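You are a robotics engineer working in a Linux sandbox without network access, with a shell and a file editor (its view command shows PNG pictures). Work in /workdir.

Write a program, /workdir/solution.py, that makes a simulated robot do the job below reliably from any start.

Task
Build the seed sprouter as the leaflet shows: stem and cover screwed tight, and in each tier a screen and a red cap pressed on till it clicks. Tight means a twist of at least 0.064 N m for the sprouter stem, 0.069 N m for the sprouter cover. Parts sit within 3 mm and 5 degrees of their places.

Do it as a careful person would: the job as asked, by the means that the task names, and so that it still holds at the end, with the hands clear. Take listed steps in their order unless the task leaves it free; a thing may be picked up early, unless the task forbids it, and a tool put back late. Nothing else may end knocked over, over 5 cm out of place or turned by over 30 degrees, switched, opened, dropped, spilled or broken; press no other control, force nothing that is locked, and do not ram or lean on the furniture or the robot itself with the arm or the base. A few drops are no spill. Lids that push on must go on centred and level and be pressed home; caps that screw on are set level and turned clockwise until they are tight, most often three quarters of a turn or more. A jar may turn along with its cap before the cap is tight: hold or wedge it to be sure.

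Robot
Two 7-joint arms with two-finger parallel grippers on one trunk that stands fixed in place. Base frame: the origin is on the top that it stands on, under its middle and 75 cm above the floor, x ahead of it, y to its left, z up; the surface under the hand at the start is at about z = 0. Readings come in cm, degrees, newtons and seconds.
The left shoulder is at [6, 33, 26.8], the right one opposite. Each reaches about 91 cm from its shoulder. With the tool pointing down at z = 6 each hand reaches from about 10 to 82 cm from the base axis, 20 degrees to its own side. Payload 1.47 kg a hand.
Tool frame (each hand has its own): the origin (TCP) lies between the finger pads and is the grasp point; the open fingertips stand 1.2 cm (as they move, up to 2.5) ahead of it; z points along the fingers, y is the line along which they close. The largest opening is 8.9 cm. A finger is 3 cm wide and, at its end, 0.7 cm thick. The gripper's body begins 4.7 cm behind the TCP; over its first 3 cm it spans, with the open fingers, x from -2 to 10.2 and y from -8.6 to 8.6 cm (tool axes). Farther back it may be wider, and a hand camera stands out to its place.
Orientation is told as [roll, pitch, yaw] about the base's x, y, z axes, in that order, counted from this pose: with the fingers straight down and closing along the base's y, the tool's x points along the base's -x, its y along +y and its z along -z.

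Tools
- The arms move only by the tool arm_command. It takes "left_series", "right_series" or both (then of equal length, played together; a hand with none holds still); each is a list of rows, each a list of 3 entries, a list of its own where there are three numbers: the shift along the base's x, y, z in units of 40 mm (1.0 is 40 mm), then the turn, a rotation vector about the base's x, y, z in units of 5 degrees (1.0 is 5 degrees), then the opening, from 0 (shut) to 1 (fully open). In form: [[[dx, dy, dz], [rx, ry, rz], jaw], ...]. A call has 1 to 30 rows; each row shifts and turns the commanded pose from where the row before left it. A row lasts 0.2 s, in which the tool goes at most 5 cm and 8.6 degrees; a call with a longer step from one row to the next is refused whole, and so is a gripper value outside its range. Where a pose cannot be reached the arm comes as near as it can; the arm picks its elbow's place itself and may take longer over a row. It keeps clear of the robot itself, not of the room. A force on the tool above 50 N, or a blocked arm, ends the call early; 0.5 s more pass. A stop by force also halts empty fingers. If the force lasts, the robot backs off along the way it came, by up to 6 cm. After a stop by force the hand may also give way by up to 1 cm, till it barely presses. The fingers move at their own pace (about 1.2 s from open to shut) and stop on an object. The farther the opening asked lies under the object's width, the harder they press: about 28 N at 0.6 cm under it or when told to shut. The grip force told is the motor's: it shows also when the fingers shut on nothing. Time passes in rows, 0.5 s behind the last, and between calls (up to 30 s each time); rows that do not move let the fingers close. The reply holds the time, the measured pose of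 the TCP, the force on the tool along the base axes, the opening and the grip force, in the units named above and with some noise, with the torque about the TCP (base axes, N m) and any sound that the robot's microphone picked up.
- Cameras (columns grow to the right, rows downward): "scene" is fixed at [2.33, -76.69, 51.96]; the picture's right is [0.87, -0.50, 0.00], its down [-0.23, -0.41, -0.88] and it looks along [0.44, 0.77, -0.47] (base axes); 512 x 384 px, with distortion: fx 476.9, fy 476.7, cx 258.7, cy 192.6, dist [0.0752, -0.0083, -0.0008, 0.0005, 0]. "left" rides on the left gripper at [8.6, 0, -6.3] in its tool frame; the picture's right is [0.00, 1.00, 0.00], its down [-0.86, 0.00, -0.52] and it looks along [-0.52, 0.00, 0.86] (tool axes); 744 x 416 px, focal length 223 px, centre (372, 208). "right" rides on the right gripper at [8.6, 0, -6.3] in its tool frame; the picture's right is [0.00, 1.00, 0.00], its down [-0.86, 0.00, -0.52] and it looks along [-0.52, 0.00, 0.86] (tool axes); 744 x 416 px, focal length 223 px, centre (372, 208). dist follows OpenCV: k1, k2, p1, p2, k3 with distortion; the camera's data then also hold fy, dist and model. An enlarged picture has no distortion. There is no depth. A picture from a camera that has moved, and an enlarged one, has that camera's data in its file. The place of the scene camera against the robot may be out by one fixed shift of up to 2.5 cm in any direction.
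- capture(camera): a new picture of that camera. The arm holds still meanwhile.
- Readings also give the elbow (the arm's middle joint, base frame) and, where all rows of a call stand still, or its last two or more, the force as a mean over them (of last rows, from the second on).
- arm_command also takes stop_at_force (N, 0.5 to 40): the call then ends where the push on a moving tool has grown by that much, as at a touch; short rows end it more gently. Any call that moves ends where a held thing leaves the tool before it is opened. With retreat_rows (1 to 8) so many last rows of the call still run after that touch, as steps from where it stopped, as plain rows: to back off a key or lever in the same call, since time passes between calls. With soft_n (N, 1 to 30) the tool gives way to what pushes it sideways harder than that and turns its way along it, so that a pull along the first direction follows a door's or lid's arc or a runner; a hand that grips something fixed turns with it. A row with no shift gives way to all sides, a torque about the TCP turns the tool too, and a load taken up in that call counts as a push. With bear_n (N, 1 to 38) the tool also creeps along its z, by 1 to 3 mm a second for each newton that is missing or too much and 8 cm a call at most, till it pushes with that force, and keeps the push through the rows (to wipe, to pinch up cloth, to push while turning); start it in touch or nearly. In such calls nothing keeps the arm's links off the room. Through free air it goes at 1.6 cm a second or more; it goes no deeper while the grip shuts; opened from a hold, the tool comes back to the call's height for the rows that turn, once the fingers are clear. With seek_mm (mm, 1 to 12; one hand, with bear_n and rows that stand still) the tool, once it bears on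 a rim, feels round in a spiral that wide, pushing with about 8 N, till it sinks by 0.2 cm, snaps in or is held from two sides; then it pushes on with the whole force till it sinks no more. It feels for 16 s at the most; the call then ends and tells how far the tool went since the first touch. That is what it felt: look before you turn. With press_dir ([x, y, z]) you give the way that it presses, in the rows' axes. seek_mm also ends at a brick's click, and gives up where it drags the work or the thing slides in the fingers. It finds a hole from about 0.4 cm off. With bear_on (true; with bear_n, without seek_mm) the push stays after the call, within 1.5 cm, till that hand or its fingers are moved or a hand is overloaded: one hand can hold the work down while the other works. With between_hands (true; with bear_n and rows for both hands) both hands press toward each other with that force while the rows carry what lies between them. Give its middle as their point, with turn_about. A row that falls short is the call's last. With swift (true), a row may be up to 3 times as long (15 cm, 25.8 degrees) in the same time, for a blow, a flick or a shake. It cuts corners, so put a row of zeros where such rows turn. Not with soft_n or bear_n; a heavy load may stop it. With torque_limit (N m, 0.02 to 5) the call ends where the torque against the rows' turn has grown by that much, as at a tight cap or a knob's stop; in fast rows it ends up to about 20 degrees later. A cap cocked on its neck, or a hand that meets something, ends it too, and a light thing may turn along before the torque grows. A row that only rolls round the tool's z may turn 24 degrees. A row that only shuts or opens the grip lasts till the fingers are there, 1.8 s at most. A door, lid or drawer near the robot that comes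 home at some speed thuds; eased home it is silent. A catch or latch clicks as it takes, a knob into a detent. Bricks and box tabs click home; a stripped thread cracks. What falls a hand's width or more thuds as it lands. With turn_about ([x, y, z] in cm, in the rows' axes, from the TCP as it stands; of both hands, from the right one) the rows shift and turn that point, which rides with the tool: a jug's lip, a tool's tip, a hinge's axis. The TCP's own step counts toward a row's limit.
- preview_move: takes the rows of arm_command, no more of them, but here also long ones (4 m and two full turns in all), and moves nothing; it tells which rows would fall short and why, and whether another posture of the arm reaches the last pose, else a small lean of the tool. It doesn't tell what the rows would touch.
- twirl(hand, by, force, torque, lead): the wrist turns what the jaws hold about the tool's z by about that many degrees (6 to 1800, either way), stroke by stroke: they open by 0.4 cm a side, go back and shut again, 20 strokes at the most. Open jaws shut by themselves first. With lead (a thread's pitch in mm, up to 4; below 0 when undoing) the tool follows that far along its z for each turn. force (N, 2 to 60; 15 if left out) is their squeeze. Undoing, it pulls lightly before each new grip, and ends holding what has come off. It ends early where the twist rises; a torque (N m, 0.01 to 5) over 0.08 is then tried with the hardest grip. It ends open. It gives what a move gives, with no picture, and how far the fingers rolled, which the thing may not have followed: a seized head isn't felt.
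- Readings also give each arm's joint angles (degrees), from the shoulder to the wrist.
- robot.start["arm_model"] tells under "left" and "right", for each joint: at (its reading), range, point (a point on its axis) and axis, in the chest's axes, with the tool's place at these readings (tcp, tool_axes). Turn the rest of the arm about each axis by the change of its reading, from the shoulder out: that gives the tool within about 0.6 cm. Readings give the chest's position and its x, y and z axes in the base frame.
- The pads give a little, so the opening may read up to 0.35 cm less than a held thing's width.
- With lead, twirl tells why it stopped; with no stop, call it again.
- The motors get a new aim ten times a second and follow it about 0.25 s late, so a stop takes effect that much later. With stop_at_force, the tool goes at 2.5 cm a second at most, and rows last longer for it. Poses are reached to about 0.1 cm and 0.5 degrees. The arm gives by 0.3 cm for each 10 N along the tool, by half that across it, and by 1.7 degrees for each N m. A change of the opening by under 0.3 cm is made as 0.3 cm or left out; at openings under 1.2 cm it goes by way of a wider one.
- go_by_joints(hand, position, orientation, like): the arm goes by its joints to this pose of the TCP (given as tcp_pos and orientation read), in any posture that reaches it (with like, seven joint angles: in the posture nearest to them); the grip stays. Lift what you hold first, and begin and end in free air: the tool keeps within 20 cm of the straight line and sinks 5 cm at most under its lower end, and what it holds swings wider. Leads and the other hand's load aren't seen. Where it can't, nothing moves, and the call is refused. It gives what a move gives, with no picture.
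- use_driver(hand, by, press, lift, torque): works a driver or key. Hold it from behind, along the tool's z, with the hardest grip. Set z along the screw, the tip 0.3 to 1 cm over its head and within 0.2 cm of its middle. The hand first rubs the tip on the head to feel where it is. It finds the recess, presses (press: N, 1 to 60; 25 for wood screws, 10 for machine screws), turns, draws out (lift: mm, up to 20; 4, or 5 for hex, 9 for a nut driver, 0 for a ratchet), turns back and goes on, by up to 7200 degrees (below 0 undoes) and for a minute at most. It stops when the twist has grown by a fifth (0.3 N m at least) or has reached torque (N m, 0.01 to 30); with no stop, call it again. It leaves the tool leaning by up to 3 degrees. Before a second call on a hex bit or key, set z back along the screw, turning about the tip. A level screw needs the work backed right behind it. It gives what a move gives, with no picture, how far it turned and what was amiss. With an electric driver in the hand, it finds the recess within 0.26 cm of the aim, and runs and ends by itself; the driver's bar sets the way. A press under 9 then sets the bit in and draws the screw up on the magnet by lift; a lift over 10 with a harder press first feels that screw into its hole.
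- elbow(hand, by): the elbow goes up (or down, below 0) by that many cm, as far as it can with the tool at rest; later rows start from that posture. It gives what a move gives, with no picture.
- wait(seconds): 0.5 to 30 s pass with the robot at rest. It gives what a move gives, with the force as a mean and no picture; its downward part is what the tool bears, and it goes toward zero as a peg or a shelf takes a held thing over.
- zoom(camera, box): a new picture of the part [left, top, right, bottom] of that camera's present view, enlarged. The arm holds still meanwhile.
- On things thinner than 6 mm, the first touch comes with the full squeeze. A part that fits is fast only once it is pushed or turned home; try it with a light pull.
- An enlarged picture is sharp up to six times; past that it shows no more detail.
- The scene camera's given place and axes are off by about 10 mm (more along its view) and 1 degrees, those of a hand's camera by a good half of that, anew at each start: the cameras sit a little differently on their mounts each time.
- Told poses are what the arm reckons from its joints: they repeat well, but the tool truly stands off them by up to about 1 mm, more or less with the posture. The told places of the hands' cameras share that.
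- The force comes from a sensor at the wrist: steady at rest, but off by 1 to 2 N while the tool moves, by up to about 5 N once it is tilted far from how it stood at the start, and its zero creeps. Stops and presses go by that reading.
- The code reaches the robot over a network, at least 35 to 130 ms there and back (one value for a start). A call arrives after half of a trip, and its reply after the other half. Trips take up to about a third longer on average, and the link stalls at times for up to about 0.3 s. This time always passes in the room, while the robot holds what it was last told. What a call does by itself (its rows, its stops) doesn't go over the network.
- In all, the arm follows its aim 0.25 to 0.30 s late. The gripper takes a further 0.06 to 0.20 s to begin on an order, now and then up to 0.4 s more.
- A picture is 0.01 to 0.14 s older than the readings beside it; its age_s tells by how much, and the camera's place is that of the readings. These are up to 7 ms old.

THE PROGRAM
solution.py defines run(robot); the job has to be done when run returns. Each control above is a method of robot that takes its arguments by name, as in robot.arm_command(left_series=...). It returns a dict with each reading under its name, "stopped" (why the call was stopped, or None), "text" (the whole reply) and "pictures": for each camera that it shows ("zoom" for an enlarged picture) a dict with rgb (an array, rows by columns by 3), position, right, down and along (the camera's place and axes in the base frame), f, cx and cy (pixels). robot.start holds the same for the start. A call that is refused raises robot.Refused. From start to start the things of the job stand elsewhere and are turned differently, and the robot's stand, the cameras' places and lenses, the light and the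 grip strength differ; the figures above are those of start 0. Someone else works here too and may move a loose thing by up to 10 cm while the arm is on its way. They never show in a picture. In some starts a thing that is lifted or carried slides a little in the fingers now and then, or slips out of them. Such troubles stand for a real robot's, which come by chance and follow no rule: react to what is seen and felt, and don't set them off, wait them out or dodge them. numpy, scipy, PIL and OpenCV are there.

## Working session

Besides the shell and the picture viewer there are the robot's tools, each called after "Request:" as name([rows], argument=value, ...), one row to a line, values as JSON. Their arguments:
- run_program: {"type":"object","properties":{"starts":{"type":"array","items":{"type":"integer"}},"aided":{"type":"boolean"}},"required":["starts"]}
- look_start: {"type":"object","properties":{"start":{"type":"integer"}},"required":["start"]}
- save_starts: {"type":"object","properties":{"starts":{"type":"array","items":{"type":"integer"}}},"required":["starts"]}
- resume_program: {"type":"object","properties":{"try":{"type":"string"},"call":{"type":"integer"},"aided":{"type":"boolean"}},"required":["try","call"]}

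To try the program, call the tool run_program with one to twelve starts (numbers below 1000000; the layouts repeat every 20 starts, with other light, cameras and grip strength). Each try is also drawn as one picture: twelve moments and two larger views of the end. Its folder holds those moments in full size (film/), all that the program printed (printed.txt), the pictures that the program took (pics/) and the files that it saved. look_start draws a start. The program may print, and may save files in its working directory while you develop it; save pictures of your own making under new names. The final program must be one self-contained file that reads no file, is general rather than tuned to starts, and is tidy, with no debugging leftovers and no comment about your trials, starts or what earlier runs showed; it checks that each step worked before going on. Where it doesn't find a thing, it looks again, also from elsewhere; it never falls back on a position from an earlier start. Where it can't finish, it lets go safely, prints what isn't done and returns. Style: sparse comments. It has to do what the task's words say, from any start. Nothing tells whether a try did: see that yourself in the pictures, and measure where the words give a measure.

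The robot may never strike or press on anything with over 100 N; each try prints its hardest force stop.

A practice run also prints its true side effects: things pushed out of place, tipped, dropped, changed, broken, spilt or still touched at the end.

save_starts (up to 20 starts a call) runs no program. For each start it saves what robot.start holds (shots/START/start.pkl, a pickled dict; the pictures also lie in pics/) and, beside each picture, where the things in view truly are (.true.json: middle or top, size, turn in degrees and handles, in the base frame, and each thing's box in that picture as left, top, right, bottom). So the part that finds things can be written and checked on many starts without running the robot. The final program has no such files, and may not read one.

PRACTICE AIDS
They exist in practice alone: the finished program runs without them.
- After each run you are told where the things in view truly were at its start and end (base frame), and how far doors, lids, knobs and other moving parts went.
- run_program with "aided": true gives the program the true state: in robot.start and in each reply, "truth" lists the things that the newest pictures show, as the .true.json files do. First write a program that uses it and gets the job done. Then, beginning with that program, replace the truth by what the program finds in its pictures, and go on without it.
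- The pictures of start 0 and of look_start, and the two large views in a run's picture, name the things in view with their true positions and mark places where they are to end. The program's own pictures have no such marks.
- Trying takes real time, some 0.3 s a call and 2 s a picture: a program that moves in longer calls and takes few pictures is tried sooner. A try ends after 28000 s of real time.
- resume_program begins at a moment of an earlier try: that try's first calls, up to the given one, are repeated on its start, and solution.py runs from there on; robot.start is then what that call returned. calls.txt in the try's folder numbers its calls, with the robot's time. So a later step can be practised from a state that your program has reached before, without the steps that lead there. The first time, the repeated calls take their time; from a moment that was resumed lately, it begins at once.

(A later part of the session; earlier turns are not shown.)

```bash
cd /workdir; python3 - <<'E'
import json,pickle
for s in range(20):
    T={}
    for c in ['scene','right','left']:
        for t in json.load(open(f'shots/{s}/pics/000_{c}.true.json'))['things']:
            T[(t['name'],tuple(t['centre']))]=t
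    d=pickle.load(open(f'shots/{s}/start.pkl','rb'))
    print('== start',s,'L',d['left_tcp_pos'],d['left_orientation'],'R',d['right_tcp_pos'],d['right_orientation'],'chest',d['chest position'], 'scene',d['pictures']['scene']['position'])
    for k in sorted(T):
        t=T[k]
        print('  ',t['name'],t['centre'],t.get('size'),t.get('yaw'),t.get('tilt'),t.get('foot_top_z'))
E
```

```text
== start 0 L [47.86, 45.66, 26.21] [0.0, -0.1, 0.0] R [38.86, -5.21, 35.13] [0.0, -0.1, -0.1] chest [-0.0, -0.01, 26.82] scene [  2.33 -76.69  51.96]
   orange t-shirt [73.6, 29.3, 3.2] None None None None
   seed screen [21.5, -18.8, 1.6] [10.0, 10.0, 2.2] 94.0 6 [0.0, 3.3]
   seed screen [42.0, -14.3, 2.0] [10.0, 10.0, 2.2] -178.0 0 [0.9, 3.1]
   seed screen [48.5, -29.8, 2.0] [10.0, 10.0, 2.2] -18.0 0 [0.9, 3.1]
   siphon cap [22.4, -30.2, 0.8] [1.6, 1.6, 2.0] -172.0 89 [-0.3, 1.9]
   siphon cap [23.9, -10.0, 0.8] [1.6, 1.6, 2.0] 88.0 89 [-0.3, 1.9]
   siphon cap [50.3, -7.7, 1.7] [1.6, 1.6, 2.0] -175.0 90 [0.9, 2.5]
   sprouter base [35.0, 0.0, 3.0] [13.0, 12.7, 4.2] -90.0 0 [0.9, 5.1]
   sprouter cover [32.5, 15.5, 2.5] [11.2, 11.2, 3.1] -90.0 0 [0.9, 4.0]
   sprouter leaflet [68.9, -4.2, 13.3] [42.0, 19.3, 26.5] -93.0 0 [0.0, 26.5]
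   sprouter stem [49.5, 0.0, 6.0] [1.4, 1.4, 10.2] -90.0 0 [0.9, 11.1]
   sprouter tier [27.8, 29.9, 2.4] [11.0, 11.0, 3.0] -98.0 0 [0.9, 3.9]
   sprouter tier [47.5, 15.5, 2.4] [11.0, 11.0, 3.0] -90.0 0 [0.9, 3.9]
   sprouter tier [51.2, 33.5, 2.4] [11.0, 11.0, 3.0] 82.0 0 [0.9, 3.9]
   sprouter work board [40.0, 0.0, 1.1] [76.0, 30.0, 2.1] -90.0 0 [0.0, 2.1]
== start 1 L [47.2, 38.8, 25.37] [-0.1, 0.1, 0.0] R [49.09, -3.7, 25.91] [0.0, 0.0, 0.0] chest [0.0, 0.01, 26.81] scene [ 12.32 -82.69  39.47]
   orange t-shirt [73.6, 29.3, 3.2] None None None None
   seed screen [33.2, -18.5, 2.0] [10.0, 10.0, 2.2] -135.0 0 [0.9, 3.1]
   seed screen [47.5, -28.5, 2.0] [10.0, 10.0, 2.2] -90.0 0 [0.9, 3.1]
   seed screen [49.9, -15.4, 2.0] [10.0, 10.0, 2.2] -172.0 0 [0.9, 3.1]
   siphon cap [20.9, -2.8, 0.8] [1.6, 1.6, 2.0] -172.0 90 [0.0, 1.6]
   siphon cap [22.2, -23.7, 0.8] [1.6, 1.6, 2.0] 96.0 90 [0.0, 1.6]
   siphon cap [57.7, -28.8, 0.8] [1.6, 1.6, 2.0] 44.0 90 [0.0, 1.6]
   sprouter base [35.0, 0.0, 3.0] [13.0, 12.7, 4.2] -90.0 0 [0.9, 5.1]
   sprouter cover [32.5, 15.5, 2.5] [11.2, 11.2, 3.1] -90.0 0 [0.9, 4.0]
   sprouter leaflet [67.5, -4.0, 13.3] [42.0, 19.3, 26.5] -90.0 0 [0.0, 26.5]
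   sprouter stem [49.5, 0.0, 6.0] [1.4, 1.4, 10.2] -90.0 0 [0.9, 11.1]
   sprouter tier [28.0, 29.9, 2.4] [11.0, 11.0, 3.0] 124.0 0 [0.9, 3.9]
   sprouter tier [49.6, 11.3, 2.4] [11.0, 11.0, 3.0] 109.0 0 [0.9, 3.9]
   sprouter tier [54.5, 26.4, 2.4] [11.0, 11.0, 3.0] -99.0 0 [0.9, 3.9]
   sprouter work board [40.0, 0.0, 1.1] [76.0, 30.0, 2.1] -90.0 0 [0.0, 2.1]
== start 2 L [36.99, 34.05, 33.37] [0.0, 0.0, 0.1] R [46.25, 1.72, 35.46] [0.0, -0.2, 0.0] chest [-0.0, 0.0, 26.8] scene [ 13.35 -81.06  40.05]
   seed screen [25.3, -17.4, 2.0] [10.0, 10.0, 2.2] 52.0 0 [0.9, 3.1]
   seed screen [45.6, -16.0, 2.0] [10.0, 10.0, 2.2] -108.0 0 [0.9, 3.1]
   seed screen [47.5, -28.5, 2.0] [10.0, 10.0, 2.2] -90.0 0 [0.9, 3.1]
   siphon cap [23.2, -29.9, 0.8] [1.6, 1.6, 2.0] 164.0 90 [0.0, 1.6]
   siphon cap [23.6, 1.7, 0.8] [1.6, 1.6, 2.0] 50.0 90 [0.0, 1.6]
   siphon cap [50.8, -6.8, 1.7] [1.6, 1.6, 2.0] -153.0 90 [0.9, 2.5]
   sprouter base [35.0, 0.0, 3.0] [13.0, 12.7, 4.2] -90.0 0 [0.9, 5.1]
   sprouter cover [22.1, 15.6, 2.2] [11.2, 11.2, 3.1] -88.0 6 [0.0, 4.3]
   sprouter leaflet [67.5, -4.0, 13.3] [42.0, 19.3, 26.5] -90.0 0 [0.0, 26.5]
   sprouter stem [49.5, 0.0, 6.0] [1.4, 1.4, 10.2] -90.0 0 [0.9, 11.1]
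   sprouter tier [33.0, 30.0, 2.4] [11.0, 11.0, 3.0] -90.0 0 [0.9, 3.9]
   sprouter tier [41.5, 15.5, 2.4] [11.0, 11.0, 3.0] -139.0 0 [0.9, 3.9]
   sprouter tier [47.0, 32.3, 2.4] [11.0, 11.0, 3.0] 93.0 0 [0.9, 3.9]
   sprouter work board [40.0, 0.0, 1.1] [76.0, 30.0, 2.1] -90.0 0 [0.0, 2.1]
== start 3 L [44.03, 38.86, 29.86] [0.0, 0.0, 0.0] R [46.23, -2.17, 31.96] [0.0, 0.0, 0.0] chest [0.01, 0.01, 26.8] scene [ -0.64 -80.89  46.36]
   orange t-shirt [73.6, 29.3, 3.2] None None None None
   seed screen [33.0, -28.5, 2.0] [10.0, 10.0, 2.2] -90.0 0 [0.9, 3.1]
   seed screen [49.5, -28.9, 2.0] [10.0, 10.0, 2.2] -131.0 0 [0.9, 3.1]
   seed screen [49.6, -10.4, 2.0] [10.0, 10.0, 2.2] 71.0 0 [0.9, 3.1]
   siphon cap [21.9, -11.7, 0.8] [1.6, 1.6, 2.0] -49.0 90 [0.0, 1.6]
   siphon cap [30.3, -18.9, 1.7] [1.6, 1.6, 2.0] 124.0 90 [0.9, 2.5]
   siphon cap [39.6, -9.4, 1.7] [1.6, 1.6, 2.0] 134.0 90 [0.9, 2.5]
   sprouter base [35.0, 0.0, 3.0] [13.0, 12.7, 4.2] -90.0 0 [0.9, 5.1]
   sprouter cover [32.5, 15.5, 2.5] [11.2, 11.2, 3.1] -90.0 0 [0.9, 4.0]
   sprouter leaflet [67.5, -4.0, 13.3] [42.0, 19.3, 26.5] -90.0 0 [0.0, 26.5]
   sprouter stem [49.5, 0.0, 6.0] [1.4, 1.4, 10.2] -90.0 0 [0.9, 11.1]
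   sprouter tier [47.7, 32.3, 2.4] [11.0, 11.0, 3.0] -170.0 0 [0.9, 3.9]
   sprouter tier [49.0, 8.7, 2.4] [11.0, 11.0, 3.0] 98.0 0 [0.9, 3.9]
   sprouter work board [40.0, 0.0, 1.1] [76.0, 30.0, 2.1] -90.0 0 [0.0, 2.1]
== start 4 L [34.23, 31.24, 34.31] [0.1, -0.1, 0.0] R [46.3, -1.77, 29.88] [-0.1, -0.2, -0.1] chest [0.01, -0.0, 26.79] scene [ -8.24  -6.57 100.64]
   seed screen [21.9, -28.1, 2.0] [10.0, 10.0, 2.2] 70.0 0 [0.9, 3.1]
   seed screen [42.5, -15.0, 2.0] [10.0, 10.0, 2.2] -90.0 0 [0.9, 3.1]
   seed screen [42.9, -27.4, 2.0] [10.0, 10.0, 2.2] -105.0 0 [0.9, 3.1]
   siphon cap [15.0, -17.7, 0.8] [1.6, 1.6, 2.0] 7.0 89 [-0.3, 1.9]
   siphon cap [15.0, 3.3, 0.8] [1.6, 1.6, 2.0] -48.0 89 [-0.3, 1.9]
   siphon cap [30.3, -19.6, 1.7] [1.6, 1.6, 2.0] 146.0 90 [0.9, 2.5]
   sprouter base [30.0, 0.0, 3.0] [13.0, 12.7, 4.2] -90.0 0 [0.9, 5.1]
   sprouter cover [27.5, 15.5, 2.5] [11.2, 11.2, 3.1] -90.0 0 [0.9, 4.0]
   sprouter leaflet [63.8, -4.0, 13.3] [42.0, 19.3, 26.5] -90.0 0 [0.0, 26.5]
   sprouter stem [44.5, 0.0, 6.0] [1.4, 1.4, 10.2] -90.0 0 [0.9, 11.1]
   sprouter tier [28.0, 30.0, 2.4] [11.0, 11.0, 3.0] -90.0 0 [0.9, 3.9]
   sprouter tier [42.3, 33.6, 2.4] [11.0, 11.0, 3.0] -148.0 0 [0.9, 3.9]
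   sprouter tier [43.5, 16.7, 2.4] [11.0, 11.0, 3.0] -80.0 0 [0.9, 3.9]
   sprouter work board [35.0, 0.0, 1.1] [76.0, 30.0, 2.1] -90.0 0 [0.0, 2.1]
== start 5 L [43.12, 27.72, 26.31] [0.0, 0.0, 0.0] R [38.58, -6.56, 30.39] [0.0, 0.0, 0.1] chest [-0.0, -0.01, 26.81] scene [ 12.36 -83.52  42.28]
   orange t-shirt [73.6, 29.3, 3.2] None None None None
   seed screen [30.4, -30.8, 2.0] [10.0, 10.0, 2.2] -132.0 0 [0.9, 3.1]
   seed screen [47.5, -15.0, 2.0] [10.0, 10.0, 2.2] -90.0 0 [0.9, 3.1]
   seed screen [48.8, -30.2, 2.0] [10.0, 10.0, 2.2] 14.0 0 [0.9, 3.1]
   siphon cap [21.2, -9.8, 0.8] [1.6, 1.6, 2.0] -122.0 90 [-0.1, 1.7]
   siphon cap [27.1, -15.3, 1.7] [1.6, 1.6, 2.0] -118.0 90 [0.9, 2.5]
   siphon cap [48.3, -3.4, 1.7] [1.6, 1.6, 2.0] 137.0 90 [0.9, 2.5]
   sprouter base [35.0, 0.0, 3.0] [13.0, 12.7, 4.2] -90.0 0 [0.9, 5.1]
   sprouter cover [19.9, 5.1, 2.0] [11.2, 11.2, 3.1] 75.0 5 [-0.1, 4.1]
   sprouter leaflet [67.5, -4.0, 13.3] [42.0, 19.3, 26.5] -90.0 0 [0.0, 26.5]
   sprouter stem [49.5, 0.0, 6.0] [1.4, 1.4, 10.2] -90.0 0 [0.9, 11.1]
   sprouter tier [31.3, 24.6, 2.4] [11.0, 11.0, 3.0] 138.0 0 [0.9, 3.9]
   sprouter tier [47.5, 15.5, 2.4] [11.0, 11.0, 3.0] -90.0 0 [0.9, 3.9]
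   sprouter tier [49.4, 33.4, 2.4] [11.0, 11.0, 3.0] 155.0 0 [0.9, 3.9]
   sprouter work board [40.0, 0.0, 1.1] [76.0, 30.0, 2.1] -90.0 0 [0.0, 2.1]
== start 6 L [36.95, 27.8, 32.36] [0.0, 0.1, 0.0] R [46.31, -1.17, 28.65] [0.0, -0.1, 0.0] chest [0.01, -0.0, 26.8] scene [  1.28 -82.11  37.26]
   seed screen [24.5, -28.3, 1.9] [10.0, 10.0, 2.2] 34.0 10 [-0.3, 4.2]
   seed screen [45.1, -31.8, 2.0] [10.0, 10.0, 2.2] 49.0 0 [0.9, 3.1]
   seed screen [48.9, -16.5, 2.0] [10.0, 10.0, 2.2] -90.0 0 [0.9, 3.1]
   siphon cap [21.0, -6.0, 0.8] [1.6, 1.6, 2.0] -139.0 90 [0.0, 1.6]
   siphon cap [23.7, -11.5, 0.8] [1.6, 1.6, 2.0] -1.0 90 [0.0, 1.6]
   siphon cap [54.5, -30.0, 1.7] [1.6, 1.6, 2.0] -146.0 89 [0.6, 2.8]
   sprouter base [35.0, 0.0, 3.0] [13.0, 12.7, 4.2] -90.0 0 [0.9, 5.1]
   sprouter cover [19.4, 18.9, 1.6] [11.2, 11.2, 3.1] -153.0 0 [0.0, 3.1]
   sprouter leaflet [69.3, -4.5, 13.3] [42.0, 19.3, 26.5] -93.0 0 [0.0, 26.5]
   sprouter stem [49.5, 0.0, 6.0] [1.4, 1.4, 10.2] -90.0 0 [0.9, 11.1]
   sprouter tier [35.5, 28.0, 2.4] [11.0, 11.0, 3.0] 2.0 0 [0.9, 3.9]
   sprouter tier [47.5, 15.5, 2.4] [11.0, 11.0, 3.0] -90.0 0 [0.9, 3.9]
   sprouter tier [53.3, 33.3, 2.4] [11.0, 11.0, 3.0] 165.0 0 [0.9, 3.9]
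   sprouter work board [40.0, 0.0, 1.1] [76.0, 30.0, 2.1] -90.0 0 [0.0, 2.1]
== start 7 L [43.38, 40.2, 29.37] [0.0, 0.0, 0.0] R [46.23, -2.06, 34.08] [0.0, 0.0, 0.0] chest [0.0, 0.0, 26.8] scene [  8.75 -75.76  48.5 ]
   orange t-shirt [73.6, 29.3, 3.2] None None None None
   seed screen [23.3, -26.4, 1.8] [10.0, 10.0, 2.2] -91.0 8 [0.0, 3.6]
   seed screen [47.5, -28.5, 2.0] [10.0, 10.0, 2.2] -90.0 0 [0.9, 3.1]
   seed screen [49.6, -14.6, 2.0] [10.0, 10.0, 2.2] -76.0 0 [0.9, 3.1]
   siphon cap [26.2, 0.6, 1.7] [1.6, 1.6, 2.0] -121.0 90 [0.9, 2.5]
   siphon cap [28.0, -17.6, 1.7] [1.6, 1.6, 2.0] -114.0 90 [0.9, 2.5]
   siphon cap [44.7, -0.2, 1.7] [1.6, 1.6, 2.0] -149.0 90 [0.9, 2.5]
   sprouter base [35.0, 0.0, 3.0] [13.0, 12.7, 4.2] -90.0 0 [0.9, 5.1]
   sprouter cover [25.3, 17.5, 2.5] [11.2, 11.2, 3.1] -71.0 0 [0.9, 4.0]
   sprouter leaflet [67.5, -4.0, 13.3] [42.0, 19.3, 26.5] -90.0 0 [0.0, 26.5]
   sprouter stem [49.5, 0.0, 6.0] [1.4, 1.4, 10.2] -90.0 0 [0.9, 11.1]
   sprouter tier [23.5, 32.6, 2.2] [11.0, 11.0, 3.0] -4.0 8 [0.0, 4.5]
   sprouter tier [40.5, 34.4, 2.4] [11.0, 11.0, 3.0] 112.0 0 [0.9, 3.9]
   sprouter tier [47.5, 15.5, 2.4] [11.0, 11.0, 3.0] -90.0 0 [0.9, 3.9]
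   sprouter work board [40.0, 0.0, 1.1] [76.0, 30.0, 2.1] -90.0 0 [0.0, 2.1]
== start 8 L [23.06, 69.23, 25.14] [0.0, 0.0, 0.0] R [50.77, 1.41, 27.77] [0.0, 0.0, -0.1] chest [0.0, 0.02, 26.8] scene [  6.16 -81.61  35.02]
   orange t-shirt [68.6, 29.3, 3.2] None None None None
   seed screen [21.3, -25.7, 2.0] [10.0, 10.0, 2.2] 17.0 0 [0.9, 3.1]
   seed screen [39.0, -14.4, 2.0] [10.0, 10.0, 2.2] 12.0 0 [0.9, 3.1]
   seed screen [40.1, -30.3, 2.0] [10.0, 10.0, 2.2] -161.0 0 [0.9, 3.1]
   siphon cap [20.7, -5.0, 1.7] [1.6, 1.6, 2.0] -134.0 88 [0.6, 2.8]
   siphon cap [23.8, -15.4, 1.7] [1.6, 1.6, 2.0] -113.0 90 [0.8, 2.6]
   siphon cap [30.5, -26.8, 1.7] [1.6, 1.6, 2.0] 90.0 90 [0.8, 2.6]
   sprouter base [30.0, 0.0, 3.0] [13.0, 12.7, 4.2] -90.0 0 [0.9, 5.1]
   sprouter cover [19.8, 14.1, 2.4] [11.2, 11.2, 3.1] -86.0 9 [-0.1, 4.9]
   sprouter leaflet [62.5, -4.0, 13.3] [42.0, 19.3, 26.5] -90.0 0 [0.0, 26.5]
   sprouter stem [44.5, 0.0, 6.0] [1.4, 1.4, 10.2] -90.0 0 [0.9, 11.1]
   sprouter tier [22.5, 32.1, 2.4] [11.0, 11.0, 3.0] 109.0 0 [0.9, 3.9]
   sprouter tier [42.5, 15.5, 2.4] [11.0, 11.0, 3.0] -90.0 0 [0.9, 3.9]
   sprouter tier [45.0, 33.5, 2.4] [11.0, 11.0, 3.0] -4.0 0 [0.9, 3.9]
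   sprouter work board [35.0, 0.0, 1.1] [76.0, 30.0, 2.1] -90.0 0 [0.0, 2.1]
== start 9 L [39.75, 41.18, 35.27] [0.3, 0.2, -0.5] R [38.82, -5.51, 28.83] [0.0, 0.0, -0.1] chest [-0.01, -0.01, 26.8] scene [ 6.38 79.89 46.96]
   seed screen [32.9, -30.6, 2.0] [10.0, 10.0, 2.2] 22.0 0 [0.9, 3.1]
   seed screen [45.5, -15.7, 2.0] [10.0, 10.0, 2.2] -78.0 0 [0.9, 3.1]
   seed screen [47.5, -28.5, 2.0] [10.0, 10.0, 2.2] -90.0 0 [0.9, 3.1]
   siphon cap [19.7, -1.5, 0.8] [1.6, 1.6, 2.0] -20.0 89 [-0.3, 1.9]
   siphon cap [21.3, 3.9, 0.8] [1.6, 1.6, 2.0] 81.0 90 [0.0, 1.6]
   siphon cap [54.7, -3.5, 1.7] [1.6, 1.6, 2.0] -170.0 90 [0.9, 2.5]
   sprouter base [35.0, 0.0, 3.0] [13.0, 12.7, 4.2] -90.0 0 [0.9, 5.1]
   sprouter cover [24.3, 15.0, 2.4] [11.2, 11.2, 3.1] 108.0 9 [-0.2, 5.0]
   sprouter leaflet [68.8, -4.1, 13.3] [42.0, 19.3, 26.5] -92.0 0 [0.0, 26.5]
   sprouter stem [49.5, 0.0, 6.0] [1.4, 1.4, 10.2] -90.0 0 [0.9, 11.1]
   sprouter tier [23.8, 32.4, 2.2] [11.0, 11.0, 3.0] 12.0 8 [-0.2, 4.7]
   sprouter tier [46.9, 16.9, 2.4] [11.0, 11.0, 3.0] 25.0 0 [0.9, 3.9]
   sprouter tier [53.4, 33.0, 2.4] [11.0, 11.0, 3.0] -167.0 0 [0.9, 3.9]
   sprouter work board [40.0, 0.0, 1.1] [76.0, 30.0, 2.1] -90.0 0 [0.0, 2.1]
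== start 10 L [42.16, 33.3, 29.8] [0.0, 0.0, 0.0] R [46.27, 0.12, 33.0] [0.0, 0.0, 0.0] chest [0.01, 0.02, 26.8] scene [ 12.34 -78.17  44.39]
   orange t-shirt [73.6, 29.3, 3.2] None None None None
   seed screen [31.1, -29.7, 2.0] [10.0, 10.0, 2.2] -5.0 0 [0.9, 3.1]
   seed screen [47.5, -28.5, 2.0] [10.0, 10.0, 2.2] -90.0 0 [0.9, 3.1]
   seed screen [47.5, -15.0, 2.0] [10.0, 10.0, 2.2] -90.0 0 [0.9, 3.1]
   siphon cap [25.1, -21.8, 1.7] [1.6, 1.6, 2.0] 141.0 90 [0.9, 2.5]
   siphon cap [25.2, -0.9, 1.7] [1.6, 1.6, 2.0] 136.0 90 [0.9, 2.5]
   siphon cap [36.2, -12.5, 1.7] [1.6, 1.6, 2.0] -174.0 90 [0.9, 2.5]
   sprouter base [35.0, 0.0, 3.0] [13.0, 12.7, 4.2] -90.0 0 [0.9, 5.1]
   sprouter cover [32.5, 15.5, 2.5] [11.2, 11.2, 3.1] -90.0 0 [0.9, 4.0]
   sprouter leaflet [68.2, -4.4, 13.3] [42.0, 19.3, 26.5] -88.0 0 [0.0, 26.5]
   sprouter stem [49.5, 0.0, 6.0] [1.4, 1.4, 10.2] -90.0 0 [0.9, 11.1]
   sprouter tier [33.0, 30.0, 2.4] [11.0, 11.0, 3.0] -90.0 0 [0.9, 3.9]
   sprouter tier [47.4, 18.0, 2.4] [11.0, 11.0, 3.0] -65.0 0 [0.9, 3.9]
   sprouter tier [54.1, 34.6, 2.4] [11.0, 11.0, 3.0] 9.0 0 [0.9, 3.9]
   sprouter work board [40.0, 0.0, 1.1] [76.0, 30.0, 2.1] -90.0 0 [0.0, 2.1]
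== start 11 L [41.46, 41.48, 33.15] [0.0, 0.0, 0.0] R [38.56, -6.68, 29.19] [0.0, 0.0, 0.0] chest [0.01, 0.01, 26.78] scene [ 4.52 85.55 37.93]
   seed screen [28.9, -27.9, 2.0] [10.0, 10.0, 2.2] 106.0 0 [0.9, 3.1]
   seed screen [49.1, -8.0, 2.0] [10.0, 10.0, 2.2] 10.0 0 [0.9, 3.1]
   seed screen [49.8, -27.6, 2.0] [10.0, 10.0, 2.2] -82.0 0 [0.9, 3.1]
   siphon cap [23.0, -3.4, 0.8] [1.6, 1.6, 2.0] -132.0 90 [0.0, 1.6]
   siphon cap [26.4, -12.1, 1.7] [1.6, 1.6, 2.0] 92.0 90 [0.8, 2.6]
   siphon cap [37.5, -15.1, 1.7] [1.6, 1.6, 2.0] 120.0 89 [0.6, 2.8]
   sprouter base [35.0, 0.0, 3.0] [13.0, 12.7, 4.2] -90.0 0 [0.9, 5.1]
   sprouter cover [33.3, 14.4, 2.5] [11.2, 11.2, 3.1] -169.0 0 [0.9, 4.0]
   sprouter leaflet [69.7, -4.3, 13.3] [42.0, 19.3, 26.5] -93.0 0 [0.0, 26.5]
   sprouter stem [49.5, 0.0, 6.0] [1.4, 1.4, 10.2] -90.0 0 [0.9, 11.1]
   sprouter tier [24.8, 30.7, 2.4] [11.0, 11.0, 3.0] -98.0 10 [-0.1, 4.9]
   sprouter tier [42.9, 31.1, 2.4] [11.0, 11.0, 3.0] 37.0 0 [0.9, 3.9]
   sprouter tier [47.5, 15.5, 2.4] [11.0, 11.0, 3.0] -90.0 0 [0.9, 3.9]
   sprouter work board [40.0, 0.0, 1.1] [76.0, 30.0, 2.1] -90.0 0 [0.0, 2.1]
== start 12 L [38.97, 40.11, 28.92] [0.0, 0.0, 0.0] R [39.05, -3.12, 30.43] [0.0, 0.0, -0.1] chest [-0.0, -0.01, 26.81] scene [ 1.4  83.94 35.82]
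   orange t-shirt [73.6, 29.3, 3.2] None None None None
   seed screen [26.7, -16.2, 2.0] [10.0, 10.0, 2.2] -83.0 0 [0.9, 3.1]
   seed screen [47.5, -28.5, 2.0] [10.0, 10.0, 2.2] -90.0 0 [0.9, 3.1]
   seed screen [47.5, -15.0, 2.0] [10.0, 10.0, 2.2] -90.0 0 [0.9, 3.1]
   siphon cap [22.2, -1.2, 0.8] [1.6, 1.6, 2.0] 103.0 90 [0.0, 1.6]
   siphon cap [25.4, -26.1, 1.7] [1.6, 1.6, 2.0] 152.0 90 [0.9, 2.5]
   siphon cap [38.7, -15.2, 1.7] [1.6, 1.6, 2.0] 99.0 90 [0.9, 2.5]
   sprouter base [35.0, 0.0, 3.0] [13.0, 12.7, 4.2] -90.0 0 [0.9, 5.1]
   sprouter cover [22.7, 14.6, 2.2] [11.2, 11.2, 3.1] 166.0 7 [-0.2, 4.5]
   sprouter leaflet [70.7, -4.2, 13.3] [42.0, 19.3, 26.5] -93.0 0 [0.0, 26.5]
   sprouter stem [49.5, 0.0, 6.0] [1.4, 1.4, 10.2] -90.0 0 [0.9, 11.1]
   sprouter tier [28.9, 33.1, 2.4] [11.0, 11.0, 3.0] -23.0 0 [0.9, 3.9]
   sprouter tier [45.2, 17.4, 2.4] [11.0, 11.0, 3.0] 86.0 0 [0.9, 3.9]
   sprouter tier [55.9, 32.5, 2.3] [11.0, 11.0, 3.0] 77.0 8 [-0.2, 4.7]
   sprouter work board [40.0, 0.0, 1.1] [76.0, 30.0, 2.1] -90.0 0 [0.0, 2.1]
== start 13 L [40.29, 39.02, 32.48] [0.0, 0.2, -0.1] R [46.26, -2.36, 28.22] [0.0, -0.1, -0.1] chest [0.02, 0.01, 26.8] scene [ -2.26 -78.37  45.97]
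   seed screen [21.4, -15.2, 1.6] [10.0, 10.0, 2.2] 88.0 6 [0.0, 3.3]
   seed screen [44.6, -30.1, 2.0] [10.0, 10.0, 2.2] 28.0 0 [0.9, 3.1]
   seed screen [47.5, -15.0, 2.0] [10.0, 10.0, 2.2] -90.0 0 [0.9, 3.1]
   siphon cap [20.0, -30.1, 0.8] [1.6, 1.6, 2.0] -8.0 89 [-0.3, 1.9]
   siphon cap [21.3, -5.1, 0.8] [1.6, 1.6, 2.0] 106.0 90 [0.0, 1.6]
   siphon cap [53.1, -7.5, 1.7] [1.6, 1.6, 2.0] 100.0 90 [0.9, 2.5]
   sprouter base [35.0, 0.0, 3.0] [13.0, 12.7, 4.2] -90.0 0 [0.9, 5.1]
   sprouter cover [32.5, 15.5, 2.5] [11.2, 11.2, 3.1] -90.0 0 [0.9, 4.0]
   sprouter leaflet [67.5, -4.0, 13.3] [42.0, 19.3, 26.5] -90.0 0 [0.0, 26.5]
   sprouter stem [49.5, 0.0, 6.0] [1.4, 1.4, 10.2] -90.0 0 [0.9, 11.1]
   sprouter tier [27.4, 31.0, 2.4] [11.0, 11.0, 3.0] -146.0 0 [0.9, 3.9]
   sprouter tier [47.5, 15.5, 2.4] [11.0, 11.0, 3.0] -90.0 0 [0.9, 3.9]
   sprouter tier [50.4, 33.1, 2.4] [11.0, 11.0, 3.0] 71.0 0 [0.9, 3.9]
   sprouter work board [40.0, 0.0, 1.1] [76.0, 30.0, 2.1] -90.0 0 [0.0, 2.1]
== start 14 L [37.35, 27.37, 34.78] [0.1, -0.1, 0.0] R [46.21, -2.25, 33.75] [0.0, 0.1, -0.2] chest [0.0, -0.01, 26.82] scene [ 20.39 -85.72  37.79]
   seed screen [26.2, -29.0, 2.0] [10.0, 10.0, 2.2] 65.0 0 [0.9, 3.1]
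   seed screen [45.9, -32.0, 2.0] [10.0, 10.0, 2.2] -3.0 0 [0.9, 3.1]
   seed screen [47.5, -15.0, 2.0] [10.0, 10.0, 2.2] -90.0 0 [0.9, 3.1]
   siphon cap [21.1, -1.6, 0.8] [1.6, 1.6, 2.0] -94.0 90 [0.0, 1.6]
   siphon cap [21.4, -10.9, 0.8] [1.6, 1.6, 2.0] 77.0 90 [0.0, 1.6]
   siphon cap [38.7, -20.1, 1.7] [1.6, 1.6, 2.0] 117.0 90 [0.9, 2.5]
   sprouter base [35.0, 0.0, 3.0] [13.0, 12.7, 4.2] -90.0 0 [0.9, 5.1]
   sprouter cover [32.5, 15.5, 2.5] [11.2, 11.2, 3.1] -90.0 0 [0.9, 4.0]
   sprouter leaflet [67.3, -4.2, 13.3] [42.0, 19.3, 26.5] -89.0 0 [0.0, 26.5]
   sprouter stem [49.5, 0.0, 6.0] [1.4, 1.4, 10.2] -90.0 0 [0.9, 11.1]
   sprouter tier [32.0, 31.9, 2.4] [11.0, 11.0, 3.0] 51.0 0 [0.9, 3.9]
   sprouter tier [47.5, 15.5, 2.4] [11.0, 11.0, 3.0] -90.0 0 [0.9, 3.9]
   sprouter tier [47.5, 30.0, 2.4] [11.0, 11.0, 3.0] -90.0 0 [0.9, 3.9]
   sprouter work board [40.0, 0.0, 1.1] [76.0, 30.0, 2.1] -90.0 0 [0.0, 2.1]
== start 15 L [41.04, 27.71, 29.77] [0.0, 0.0, 0.0] R [38.79, -5.14, 33.49] [0.1, 0.1, -0.2] chest [-0.03, 0.0, 26.79] scene [ 3.39 72.08 52.  ]
   orange t-shirt [73.6, 29.3, 3.2] None None None None
   seed screen [26.2, -31.7, 2.0] [10.0, 10.0, 2.2] -84.0 0 [0.9, 3.1]
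   seed screen [44.2, -28.1, 2.0] [10.0, 10.0, 2.2] 3.0 0 [0.9, 3.1]
   seed screen [50.5, -16.0, 2.0] [10.0, 10.0, 2.2] 0.0 0 [0.9, 3.1]
   siphon cap [25.1, -1.6, 1.7] [1.6, 1.6, 2.0] 164.0 90 [0.9, 2.5]
   siphon cap [29.5, -23.8, 1.7] [1.6, 1.6, 2.0] 32.0 90 [0.9, 2.5]
   siphon cap [54.7, -23.6, 1.7] [1.6, 1.6, 2.0] -29.0 90 [0.9, 2.5]
   sprouter base [35.0, 0.0, 3.0] [13.0, 12.7, 4.2] -90.0 0 [0.9, 5.1]
   sprouter cover [25.2, 16.8, 2.5] [11.2, 11.2, 3.1] -126.0 0 [0.9, 4.0]
   sprouter leaflet [67.6, -4.3, 13.3] [42.0, 19.3, 26.5] -90.0 0 [0.0, 26.5]
   sprouter stem [49.5, 0.0, 6.0] [1.4, 1.4, 10.2] -90.0 0 [0.9, 11.1]
   sprouter tier [28.9, 32.3, 2.4] [11.0, 11.0, 3.0] -88.0 0 [0.9, 3.9]
   sprouter tier [44.0, 31.2, 2.4] [11.0, 11.0, 3.0] 147.0 0 [0.9, 3.9]
   sprouter tier [45.7, 15.2, 2.4] [11.0, 11.0, 3.0] -96.0 0 [0.9, 3.9]
   sprouter work board [40.0, 0.0, 1.1] [76.0, 30.0, 2.1] -90.0 0 [0.0, 2.1]
== start 16 L [35.33, 29.91, 35.95] [0.0, 0.0, 0.0] R [38.82, -4.96, 29.23] [0.0, 0.0, -0.1] chest [-0.0, -0.0, 26.78] scene [ 11.22 -74.5   46.25]
   seed screen [16.8, -23.2, 1.1] [10.0, 10.0, 2.2] -179.0 0 [0.0, 2.2]
   seed screen [47.5, -15.0, 2.0] [10.0, 10.0, 2.2] -90.0 0 [0.9, 3.1]
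   seed screen [50.9, -26.8, 2.0] [10.0, 10.0, 2.2] 82.0 0 [0.9, 3.1]
   siphon cap [21.6, -12.1, 0.8] [1.6, 1.6, 2.0] -65.0 90 [0.0, 1.6]
   siphon cap [31.0, -24.9, 1.7] [1.6, 1.6, 2.0] 176.0 89 [0.6, 2.8]
   siphon cap [46.3, -1.4, 1.7] [1.6, 1.6, 2.0] 133.0 90 [0.8, 2.6]
   sprouter base [35.0, 0.0, 3.0] [13.0, 12.7, 4.2] -90.0 0 [0.9, 5.1]
   sprouter cover [29.5, 14.1, 2.5] [11.2, 11.2, 3.1] -90.0 0 [0.9, 4.0]
   sprouter leaflet [67.5, -4.0, 13.3] [42.0, 19.3, 26.5] -90.0 0 [0.0, 26.5]
   sprouter stem [49.5, 0.0, 6.0] [1.4, 1.4, 10.2] -90.0 0 [0.9, 11.1]
   sprouter tier [28.9, 32.5, 2.4] [11.0, 11.0, 3.0] 8.0 0 [0.9, 3.9]
   sprouter tier [44.3, 17.9, 2.4] [11.0, 11.0, 3.0] 88.0 0 [0.9, 3.9]
   sprouter tier [55.3, 34.4, 2.4] [11.0, 11.0, 3.0] -63.0 9 [-0.3, 5.0]
   sprouter work board [40.0, 0.0, 1.1] [76.0, 30.0, 2.1] -90.0 0 [0.0, 2.1]
== start 17 L [35.68, 29.35, 32.42] [-0.2, 0.0, -0.2] R [46.21, -2.74, 26.54] [0.0, 0.0, 0.0] chest [-0.02, 0.0, 26.79] scene [13.34 84.55 46.05]
   seed screen [21.2, -2.8, 1.6] [10.0, 10.0, 2.2] -76.0 6 [-0.1, 3.3]
   seed screen [48.1, -31.5, 2.0] [10.0, 10.0, 2.2] 134.0 0 [0.9, 3.1]
   seed screen [49.8, -9.9, 2.0] [10.0, 10.0, 2.2] 94.0 0 [0.9, 3.1]
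   siphon cap [21.5, -22.2, 0.8] [1.6, 1.6, 2.0] 142.0 89 [-0.3, 1.9]
   siphon cap [32.3, -22.5, 1.7] [1.6, 1.6, 2.0] 129.0 90 [0.9, 2.5]
   siphon cap [41.4, -10.6, 1.7] [1.6, 1.6, 2.0] 130.0 90 [0.9, 2.5]
   sprouter base [35.0, 0.0, 3.0] [13.0, 12.7, 4.2] -90.0 0 [0.9, 5.1]
   sprouter cover [20.6, 16.4, 2.1] [11.2, 11.2, 3.1] -173.0 5 [-0.1, 4.2]
   sprouter leaflet [67.5, -4.0, 13.3] [42.0, 19.3, 26.5] -90.0 0 [0.0, 26.5]
   sprouter stem [49.5, 0.0, 6.0] [1.4, 1.4, 10.2] -90.0 0 [0.9, 11.1]
   sprouter tier [34.3, 32.1, 2.4] [11.0, 11.0, 3.0] 163.0 0 [0.9, 3.9]
   sprouter tier [49.2, 15.4, 2.4] [11.0, 11.0, 3.0] -168.0 0 [0.9, 3.9]
   sprouter tier [54.3, 32.9, 2.4] [11.0, 11.0, 3.0] 177.0 0 [0.9, 3.9]
   sprouter work board [40.0, 0.0, 1.1] [76.0, 30.0, 2.1] -90.0 0 [0.0, 2.1]
== start 18 L [40.52, 34.82, 26.04] [-0.1, 0.0, 0.0] R [38.89, -4.66, 32.88] [-0.1, 0.0, 0.0] chest [-0.01, 0.01, 26.79] scene [ 17.72 -80.23  37.77]
   orange t-shirt [73.6, 29.3, 3.2] None None None None
   seed screen [33.0, -28.5, 2.0] [10.0, 10.0, 2.2] -90.0 0 [0.9, 3.1]
   seed screen [47.5, -28.5, 2.0] [10.0, 10.0, 2.2] -90.0 0 [0.9, 3.1]
   seed screen [47.5, -15.0, 2.0] [10.0, 10.0, 2.2] -90.0 0 [0.9, 3.1]
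   siphon cap [23.6, -29.9, 0.8] [1.6, 1.6, 2.0] 109.0 90 [0.0, 1.6]
   siphon cap [26.4, -14.9, 1.7] [1.6, 1.6, 2.0] 150.0 90 [0.9, 2.5]
   siphon cap [39.8, -11.2, 1.7] [1.6, 1.6, 2.0] -152.0 90 [0.9, 2.5]
   sprouter base [35.0, 0.0, 3.0] [13.0, 12.7, 4.2] -90.0 0 [0.9, 5.1]
   sprouter cover [19.8, 6.7, 2.0] [11.2, 11.2, 3.1] 3.0 5 [0.0, 4.1]
   sprouter leaflet [67.5, -4.0, 13.3] [42.0, 19.3, 26.5] -90.0 0 [0.0, 26.5]
   sprouter stem [49.5, 0.0, 6.0] [1.4, 1.4, 10.2] -90.0 0 [0.9, 11.1]
   sprouter tier [35.5, 33.7, 2.4] [11.0, 11.0, 3.0] -105.0 0 [0.9, 3.9]
   sprouter tier [47.5, 15.5, 2.4] [11.0, 11.0, 3.0] -90.0 0 [0.9, 3.9]
   sprouter tier [52.0, 34.0, 2.4] [11.0, 11.0, 3.0] 141.0 0 [0.9, 3.9]
   sprouter work board [40.0, 0.0, 1.1] [76.0, 30.0, 2.1] -90.0 0 [0.0, 2.1]
== start 19 L [37.04, 33.77, 30.56] [0.0, 0.0, 0.0] R [39.05, -3.12, 30.01] [0.0, 0.0, -0.1] chest [-0.01, 0.01, 26.79] scene [ 15.03 -82.25  42.06]
   seed screen [33.0, -28.5, 2.0] [10.0, 10.0, 2.2] -90.0 0 [0.9, 3.1]
   seed screen [44.8, -31.3, 2.0] [10.0, 10.0, 2.2] 92.0 0 [0.9, 3.1]
   seed screen [48.8, -7.8, 2.0] [10.0, 10.0, 2.2] 91.0 0 [0.9, 3.1]
   siphon cap [21.7, -23.6, 0.8] [1.6, 1.6, 2.0] -17.0 90 [0.0, 1.6]
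   siphon cap [32.5, -14.9, 1.7] [1.6, 1.6, 2.0] -107.0 90 [0.9, 2.5]
   siphon cap [36.9, -9.1, 1.7] [1.6, 1.6, 2.0] 124.0 90 [0.9, 2.5]
   sprouter base [35.0, 0.0, 3.0] [13.0, 12.7, 4.2] -90.0 0 [0.9, 5.1]
   sprouter cover [32.5, 15.5, 2.5] [11.2, 11.2, 3.1] -90.0 0 [0.9, 4.0]
   sprouter leaflet [68.5, -4.1, 13.3] [42.0, 19.3, 26.5] -93.0 0 [0.0, 26.5]
   sprouter stem [49.5, 0.0, 6.0] [1.4, 1.4, 10.2] -90.0 0 [0.9, 11.1]
   sprouter tier [25.8, 28.2, 2.4] [11.0, 11.0, 3.0] -176.0 0 [0.9, 3.9]
   sprouter tier [47.5, 15.5, 2.4] [11.0, 11.0, 3.0] -90.0 0 [0.9, 3.9]
   sprouter tier [47.5, 30.0, 2.4] [11.0, 11.0, 3.0] -90.0 0 [0.9, 3.9]
   sprouter work board [40.0, 0.0, 1.1] [76.0, 30.0, 2.1] -90.0 0 [0.0, 2.1]
```

```bash
cd /workdir; python3 - <<'E'
import pickle,numpy as np
from PIL import Image
for g in range(2):
  ims=[]
  for s in range(g*10,g*10+10):
    d=pickle.load(open(f'shots/{s}/start.pkl','rb'))
    ims.append(d['pictures']['scene']['rgb'])
  ims+= [ims[0]*0]*2
  rows=[np.hstack(ims[i*4:i*4+4]) for i in range(3)]
  Image.fromarray(np.vstack(rows)).save(f'/tmp/sc{g}.png')
E
```

```text
(no output)
```

View /tmp/sc0.png

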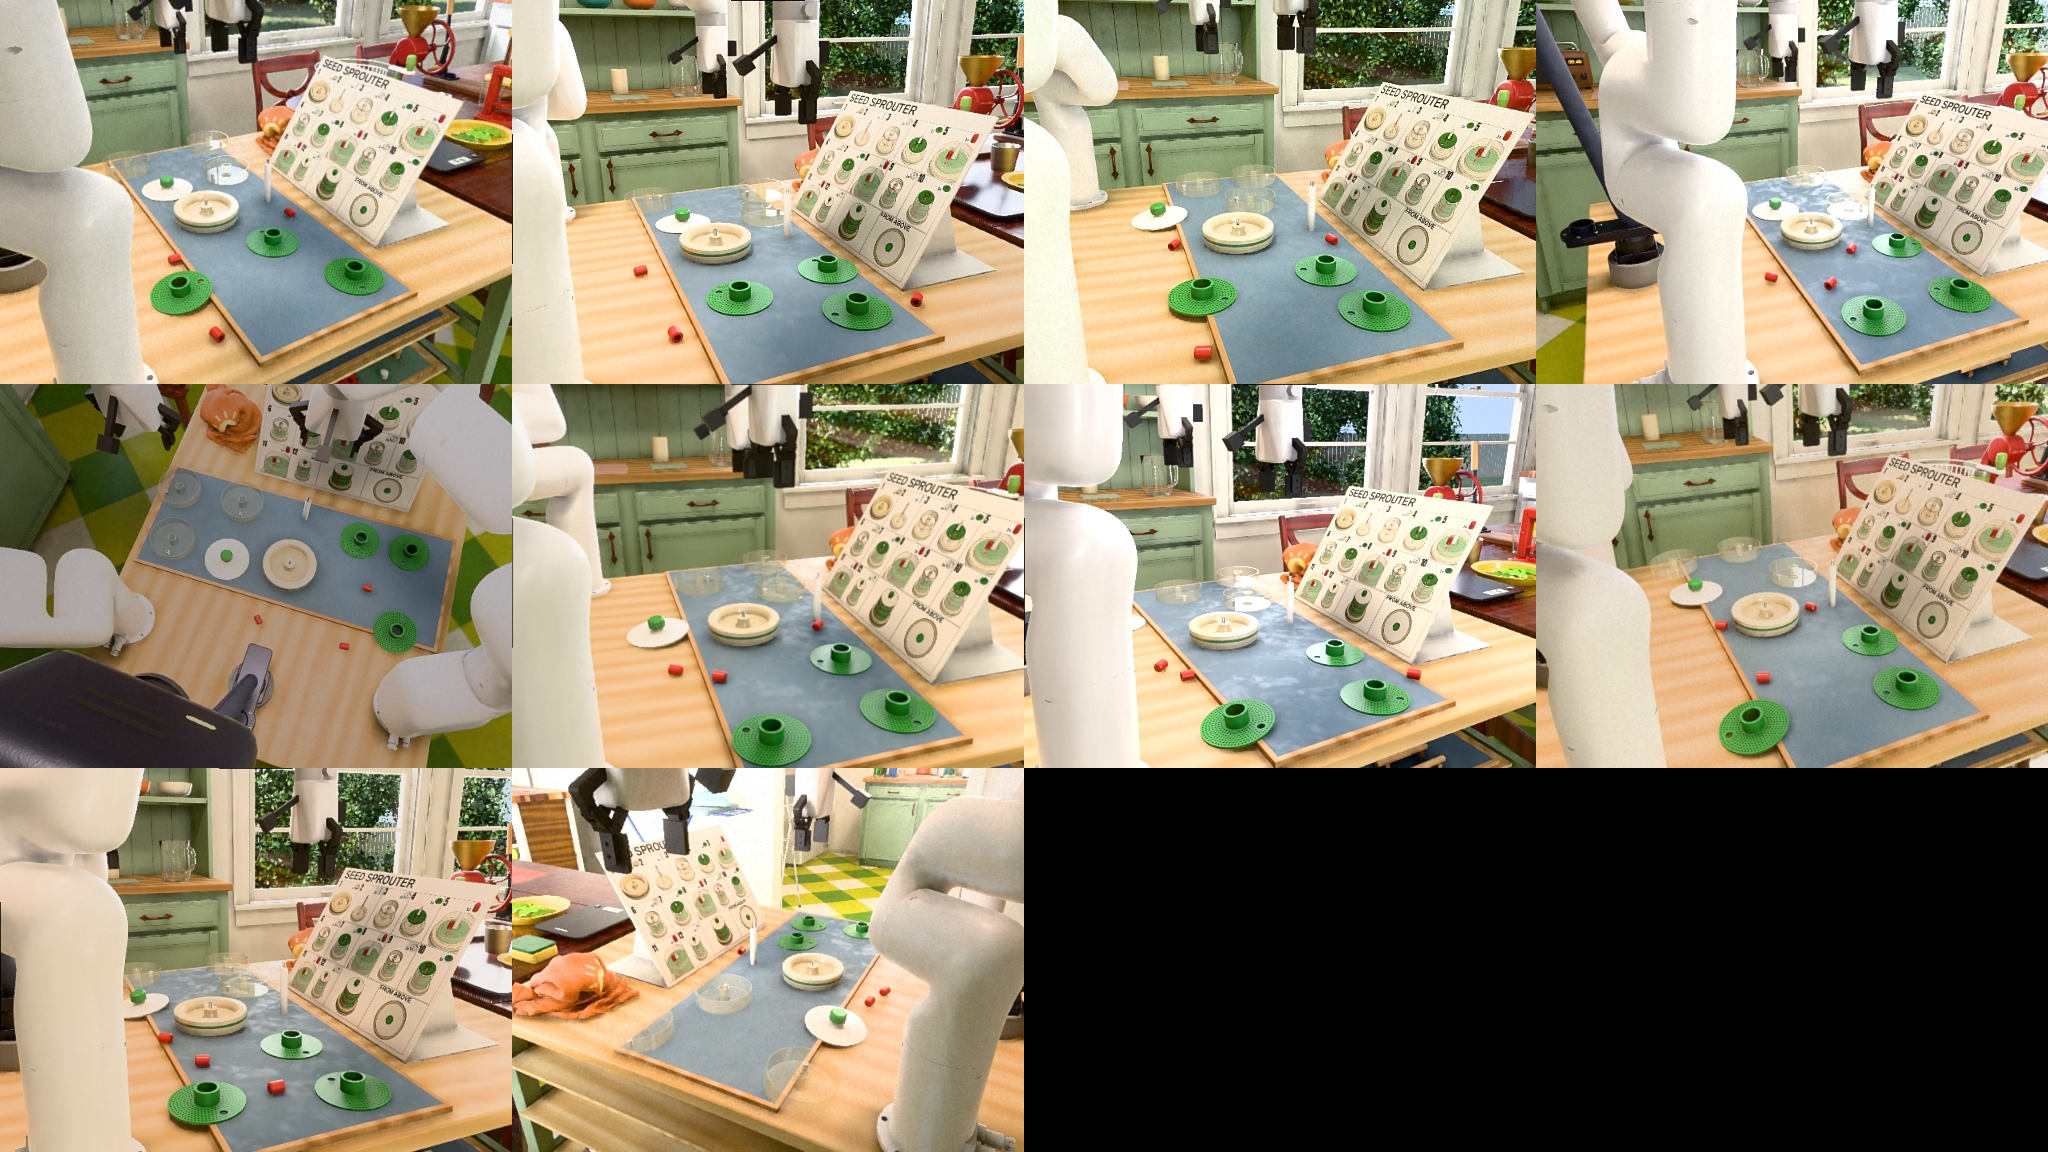

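```bash
cd /workdir; cat > solution.py <<'E'
import numpy as np
from PIL import Image
def run(robot):
    def z(cam,box,name):
        r=robot.zoom(camera=cam,box=box)
        p=r['pictures']['zoom']
        print(name,{k:(v.shape if k=='rgb' else v) for k,v in p.items()})
        print(r['text'])
        Image.fromarray(p['rgb']).save(name+'.png')
    z('scene',[265,45,470,255],'leaf')
    z('right',[255,215,510,405],'leafr')
    z('right',[360,60,456,156],'base')
    z('right',[440,145,520,220],'tier')
    z('scene',[170,145,280,240],'base2')
    z('scene',[145,245,235,350],'scr')
    print([a for a in dir(robot) if not a.startswith('_')])
E
```

```text
(no output)
```

Request:
run_program(starts=[0])

```text
start 0: the program ran to its end; ended at 1 s after 6 calls; force stops 0; side effects: none; picture: runs/002_start0/film.png
truly, at the start (base frame, cm): sprouter tier middle [47.5, 15.5, 2.4], turned -90.0 degrees; seed screen middle [42.0, -14.3, 2.0], turned -178.0 degrees; sprouter tier middle [51.2, 33.5, 2.4], turned 82.0 degrees; seed screen middle [48.5, -29.8, 2.0], turned -18.0 degrees; sprouter tier middle [27.8, 29.9, 2.4], turned -98.0 degrees; seed screen middle [21.5, -18.8, 1.6], turned 94.0 degrees; sprouter stem middle [49.5, 0.0, 6.0], turned -90.0 degrees; siphon cap middle [22.4, -30.2, 0.8], turned -172.0 degrees; siphon cap middle [23.9, -10.0, 0.8], turned 88.0 degrees; siphon cap middle [50.3, -7.7, 1.7], turned -175.0 degrees; sprouter cover middle [32.5, 15.5, 2.5], turned -90.0 degrees; sprouter base middle [35.0, 0.0, 3.0], turned -90.0 degrees; sprouter work board middle [40.0, 0.0, 1.1], turned -90.0 degrees; orange t-shirt middle [73.6, 29.3, 3.2], its own corners (two of the hem, then the upper outer ends) [[75.0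, 21.1, 0.2], [73.2, 27.9, 0.2], [83.9, 33.9, 0.1], [66.1, 23.6, 0.1]], the middle of its top edge [76.1, 37.0, 0.6], 19% lying open; sprouter leaflet middle [68.9, -4.2, 13.3], turned -93.0 degrees
truly, at the end (base frame, cm): sprouter tier middle [47.5, 15.5, 2.4], turned -90.0 degrees; seed screen middle [42.0, -14.3, 2.0], turned -178.0 degrees; sprouter tier middle [51.2, 33.5, 2.4], turned 82.0 degrees; seed screen middle [48.5, -29.8, 2.0], turned -18.0 degrees; sprouter tier middle [27.8, 29.9, 2.4], turned -98.0 degrees; seed screen middle [21.5, -18.8, 1.6], turned 94.0 degrees; sprouter stem middle [49.5, 0.0, 6.0], turned -90.0 degrees; siphon cap middle [22.4, -30.2, 0.8], turned -172.0 degrees; siphon cap middle [23.9, -10.0, 0.8], turned 88.0 degrees; siphon cap middle [50.3, -7.7, 1.7], turned -175.0 degrees; sprouter cover middle [32.5, 15.5, 2.5], turned -90.0 degrees; sprouter base middle [35.0, 0.0, 3.0], turned -90.0 degrees; sprouter work board middle [40.0, 0.0, 1.1], turned -90.0 degrees; orange t-shirt middle [73.6, 29.3, 3.2], its own corners (two of the hem, then the upper outer ends) [[75.0, 21.1, 0.2], [73.2, 27.9, 0.2], [83.9, 33.9, 0.1], [66.1, 23.6, 0.1]], the middle of its top edge [76.1, 37.0, 0.6], 19% lying open; sprouter leaflet middle [68.9, -4.2, 13.3], turned -93.0 degrees
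leaf {'position': array([  2.33, -76.69,  51.96]), 'right': array([ 0.8662, -0.4997,  0.    ]), 'down': array([-0.2343, -0.4063, -0.8832]), 'along': array([ 0.4413,  0.765 , -0.469 ]), 'f': 876.6, 'cx': 58.9, 'cy': 269.3, 'age_s': 0.062, 'rgb': (384, 512, 3)}
1.84 times; it has an f, cx and cy of its own
leafr {'position': array([30.24, -5.09, 41.45]), 'right': array([1.7e-03, 1.0e+00, 8.0e-04]), 'down': array([ 0.8547, -0.0017,  0.5191]), 'along': array([ 5.191e-01, -3.000e-04, -8.547e-01]), 'f': 487.7, 'cx': 349.0, 'cy': -15.3, 'age_s': 0.053, 'rgb': (416, 744, 3)}
2.19 times; it has an f, cx and cy of its own
base {'position': array([30.24, -5.09, 41.45]), 'right': array([1.5e-03, 1.0e+00, 7.0e-04]), 'down': array([ 0.8547, -0.0016,  0.519 ]), 'along': array([ 5.190e-01, -3.000e-04, -8.547e-01]), 'f': 965.3, 'cx': 216.0, 'cy': 641.3, 'age_s': 0.054, 'rgb': (416, 744, 3)}
4.33 times; it has an f, cx and cy of its own
tier {'position': array([30.24, -5.1 , 41.44]), 'right': array([1.5e-03, 1.0e+00, 6.0e-04]), 'down': array([ 0.8547, -0.0015,  0.519 ]), 'along': array([ 5.190e-01, -4.000e-04, -8.548e-01]), 'f': 1235.6, 'cx': -227.0, 'cy': 349.4, 'age_s': 0.051, 'rgb': (416, 744, 3)}
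5.55 times; it has an f, cx and cy of its own
base2 {'position': array([  2.33, -76.69,  51.96]), 'right': array([ 0.8662, -0.4997,  0.    ]), 'down': array([-0.2343, -0.4063, -0.8832]), 'along': array([ 0.4413,  0.765 , -0.469 ]), 'f': 1928.2, 'cx': 391.7, 'cy': 192.4, 'age_s': 0.045, 'rgb': (384, 512, 3)}
4.04 times; it has an f, cx and cy of its own
scr {'position': array([  2.33, -76.69,  51.96]), 'right': array([ 0.8662, -0.4997,  0.    ]), 'down': array([-0.2343, -0.4063, -0.8832]), 'along': array([ 0.4413,  0.765 , -0.469 ]), 'f': 1759.2, 'cx': 508.2, 'cy': -192.7, 'age_s': 0.073, 'rgb': (384, 512, 3)}
3.69 times; it has an f, cx and cy of its own
['Refused', 'start']
```

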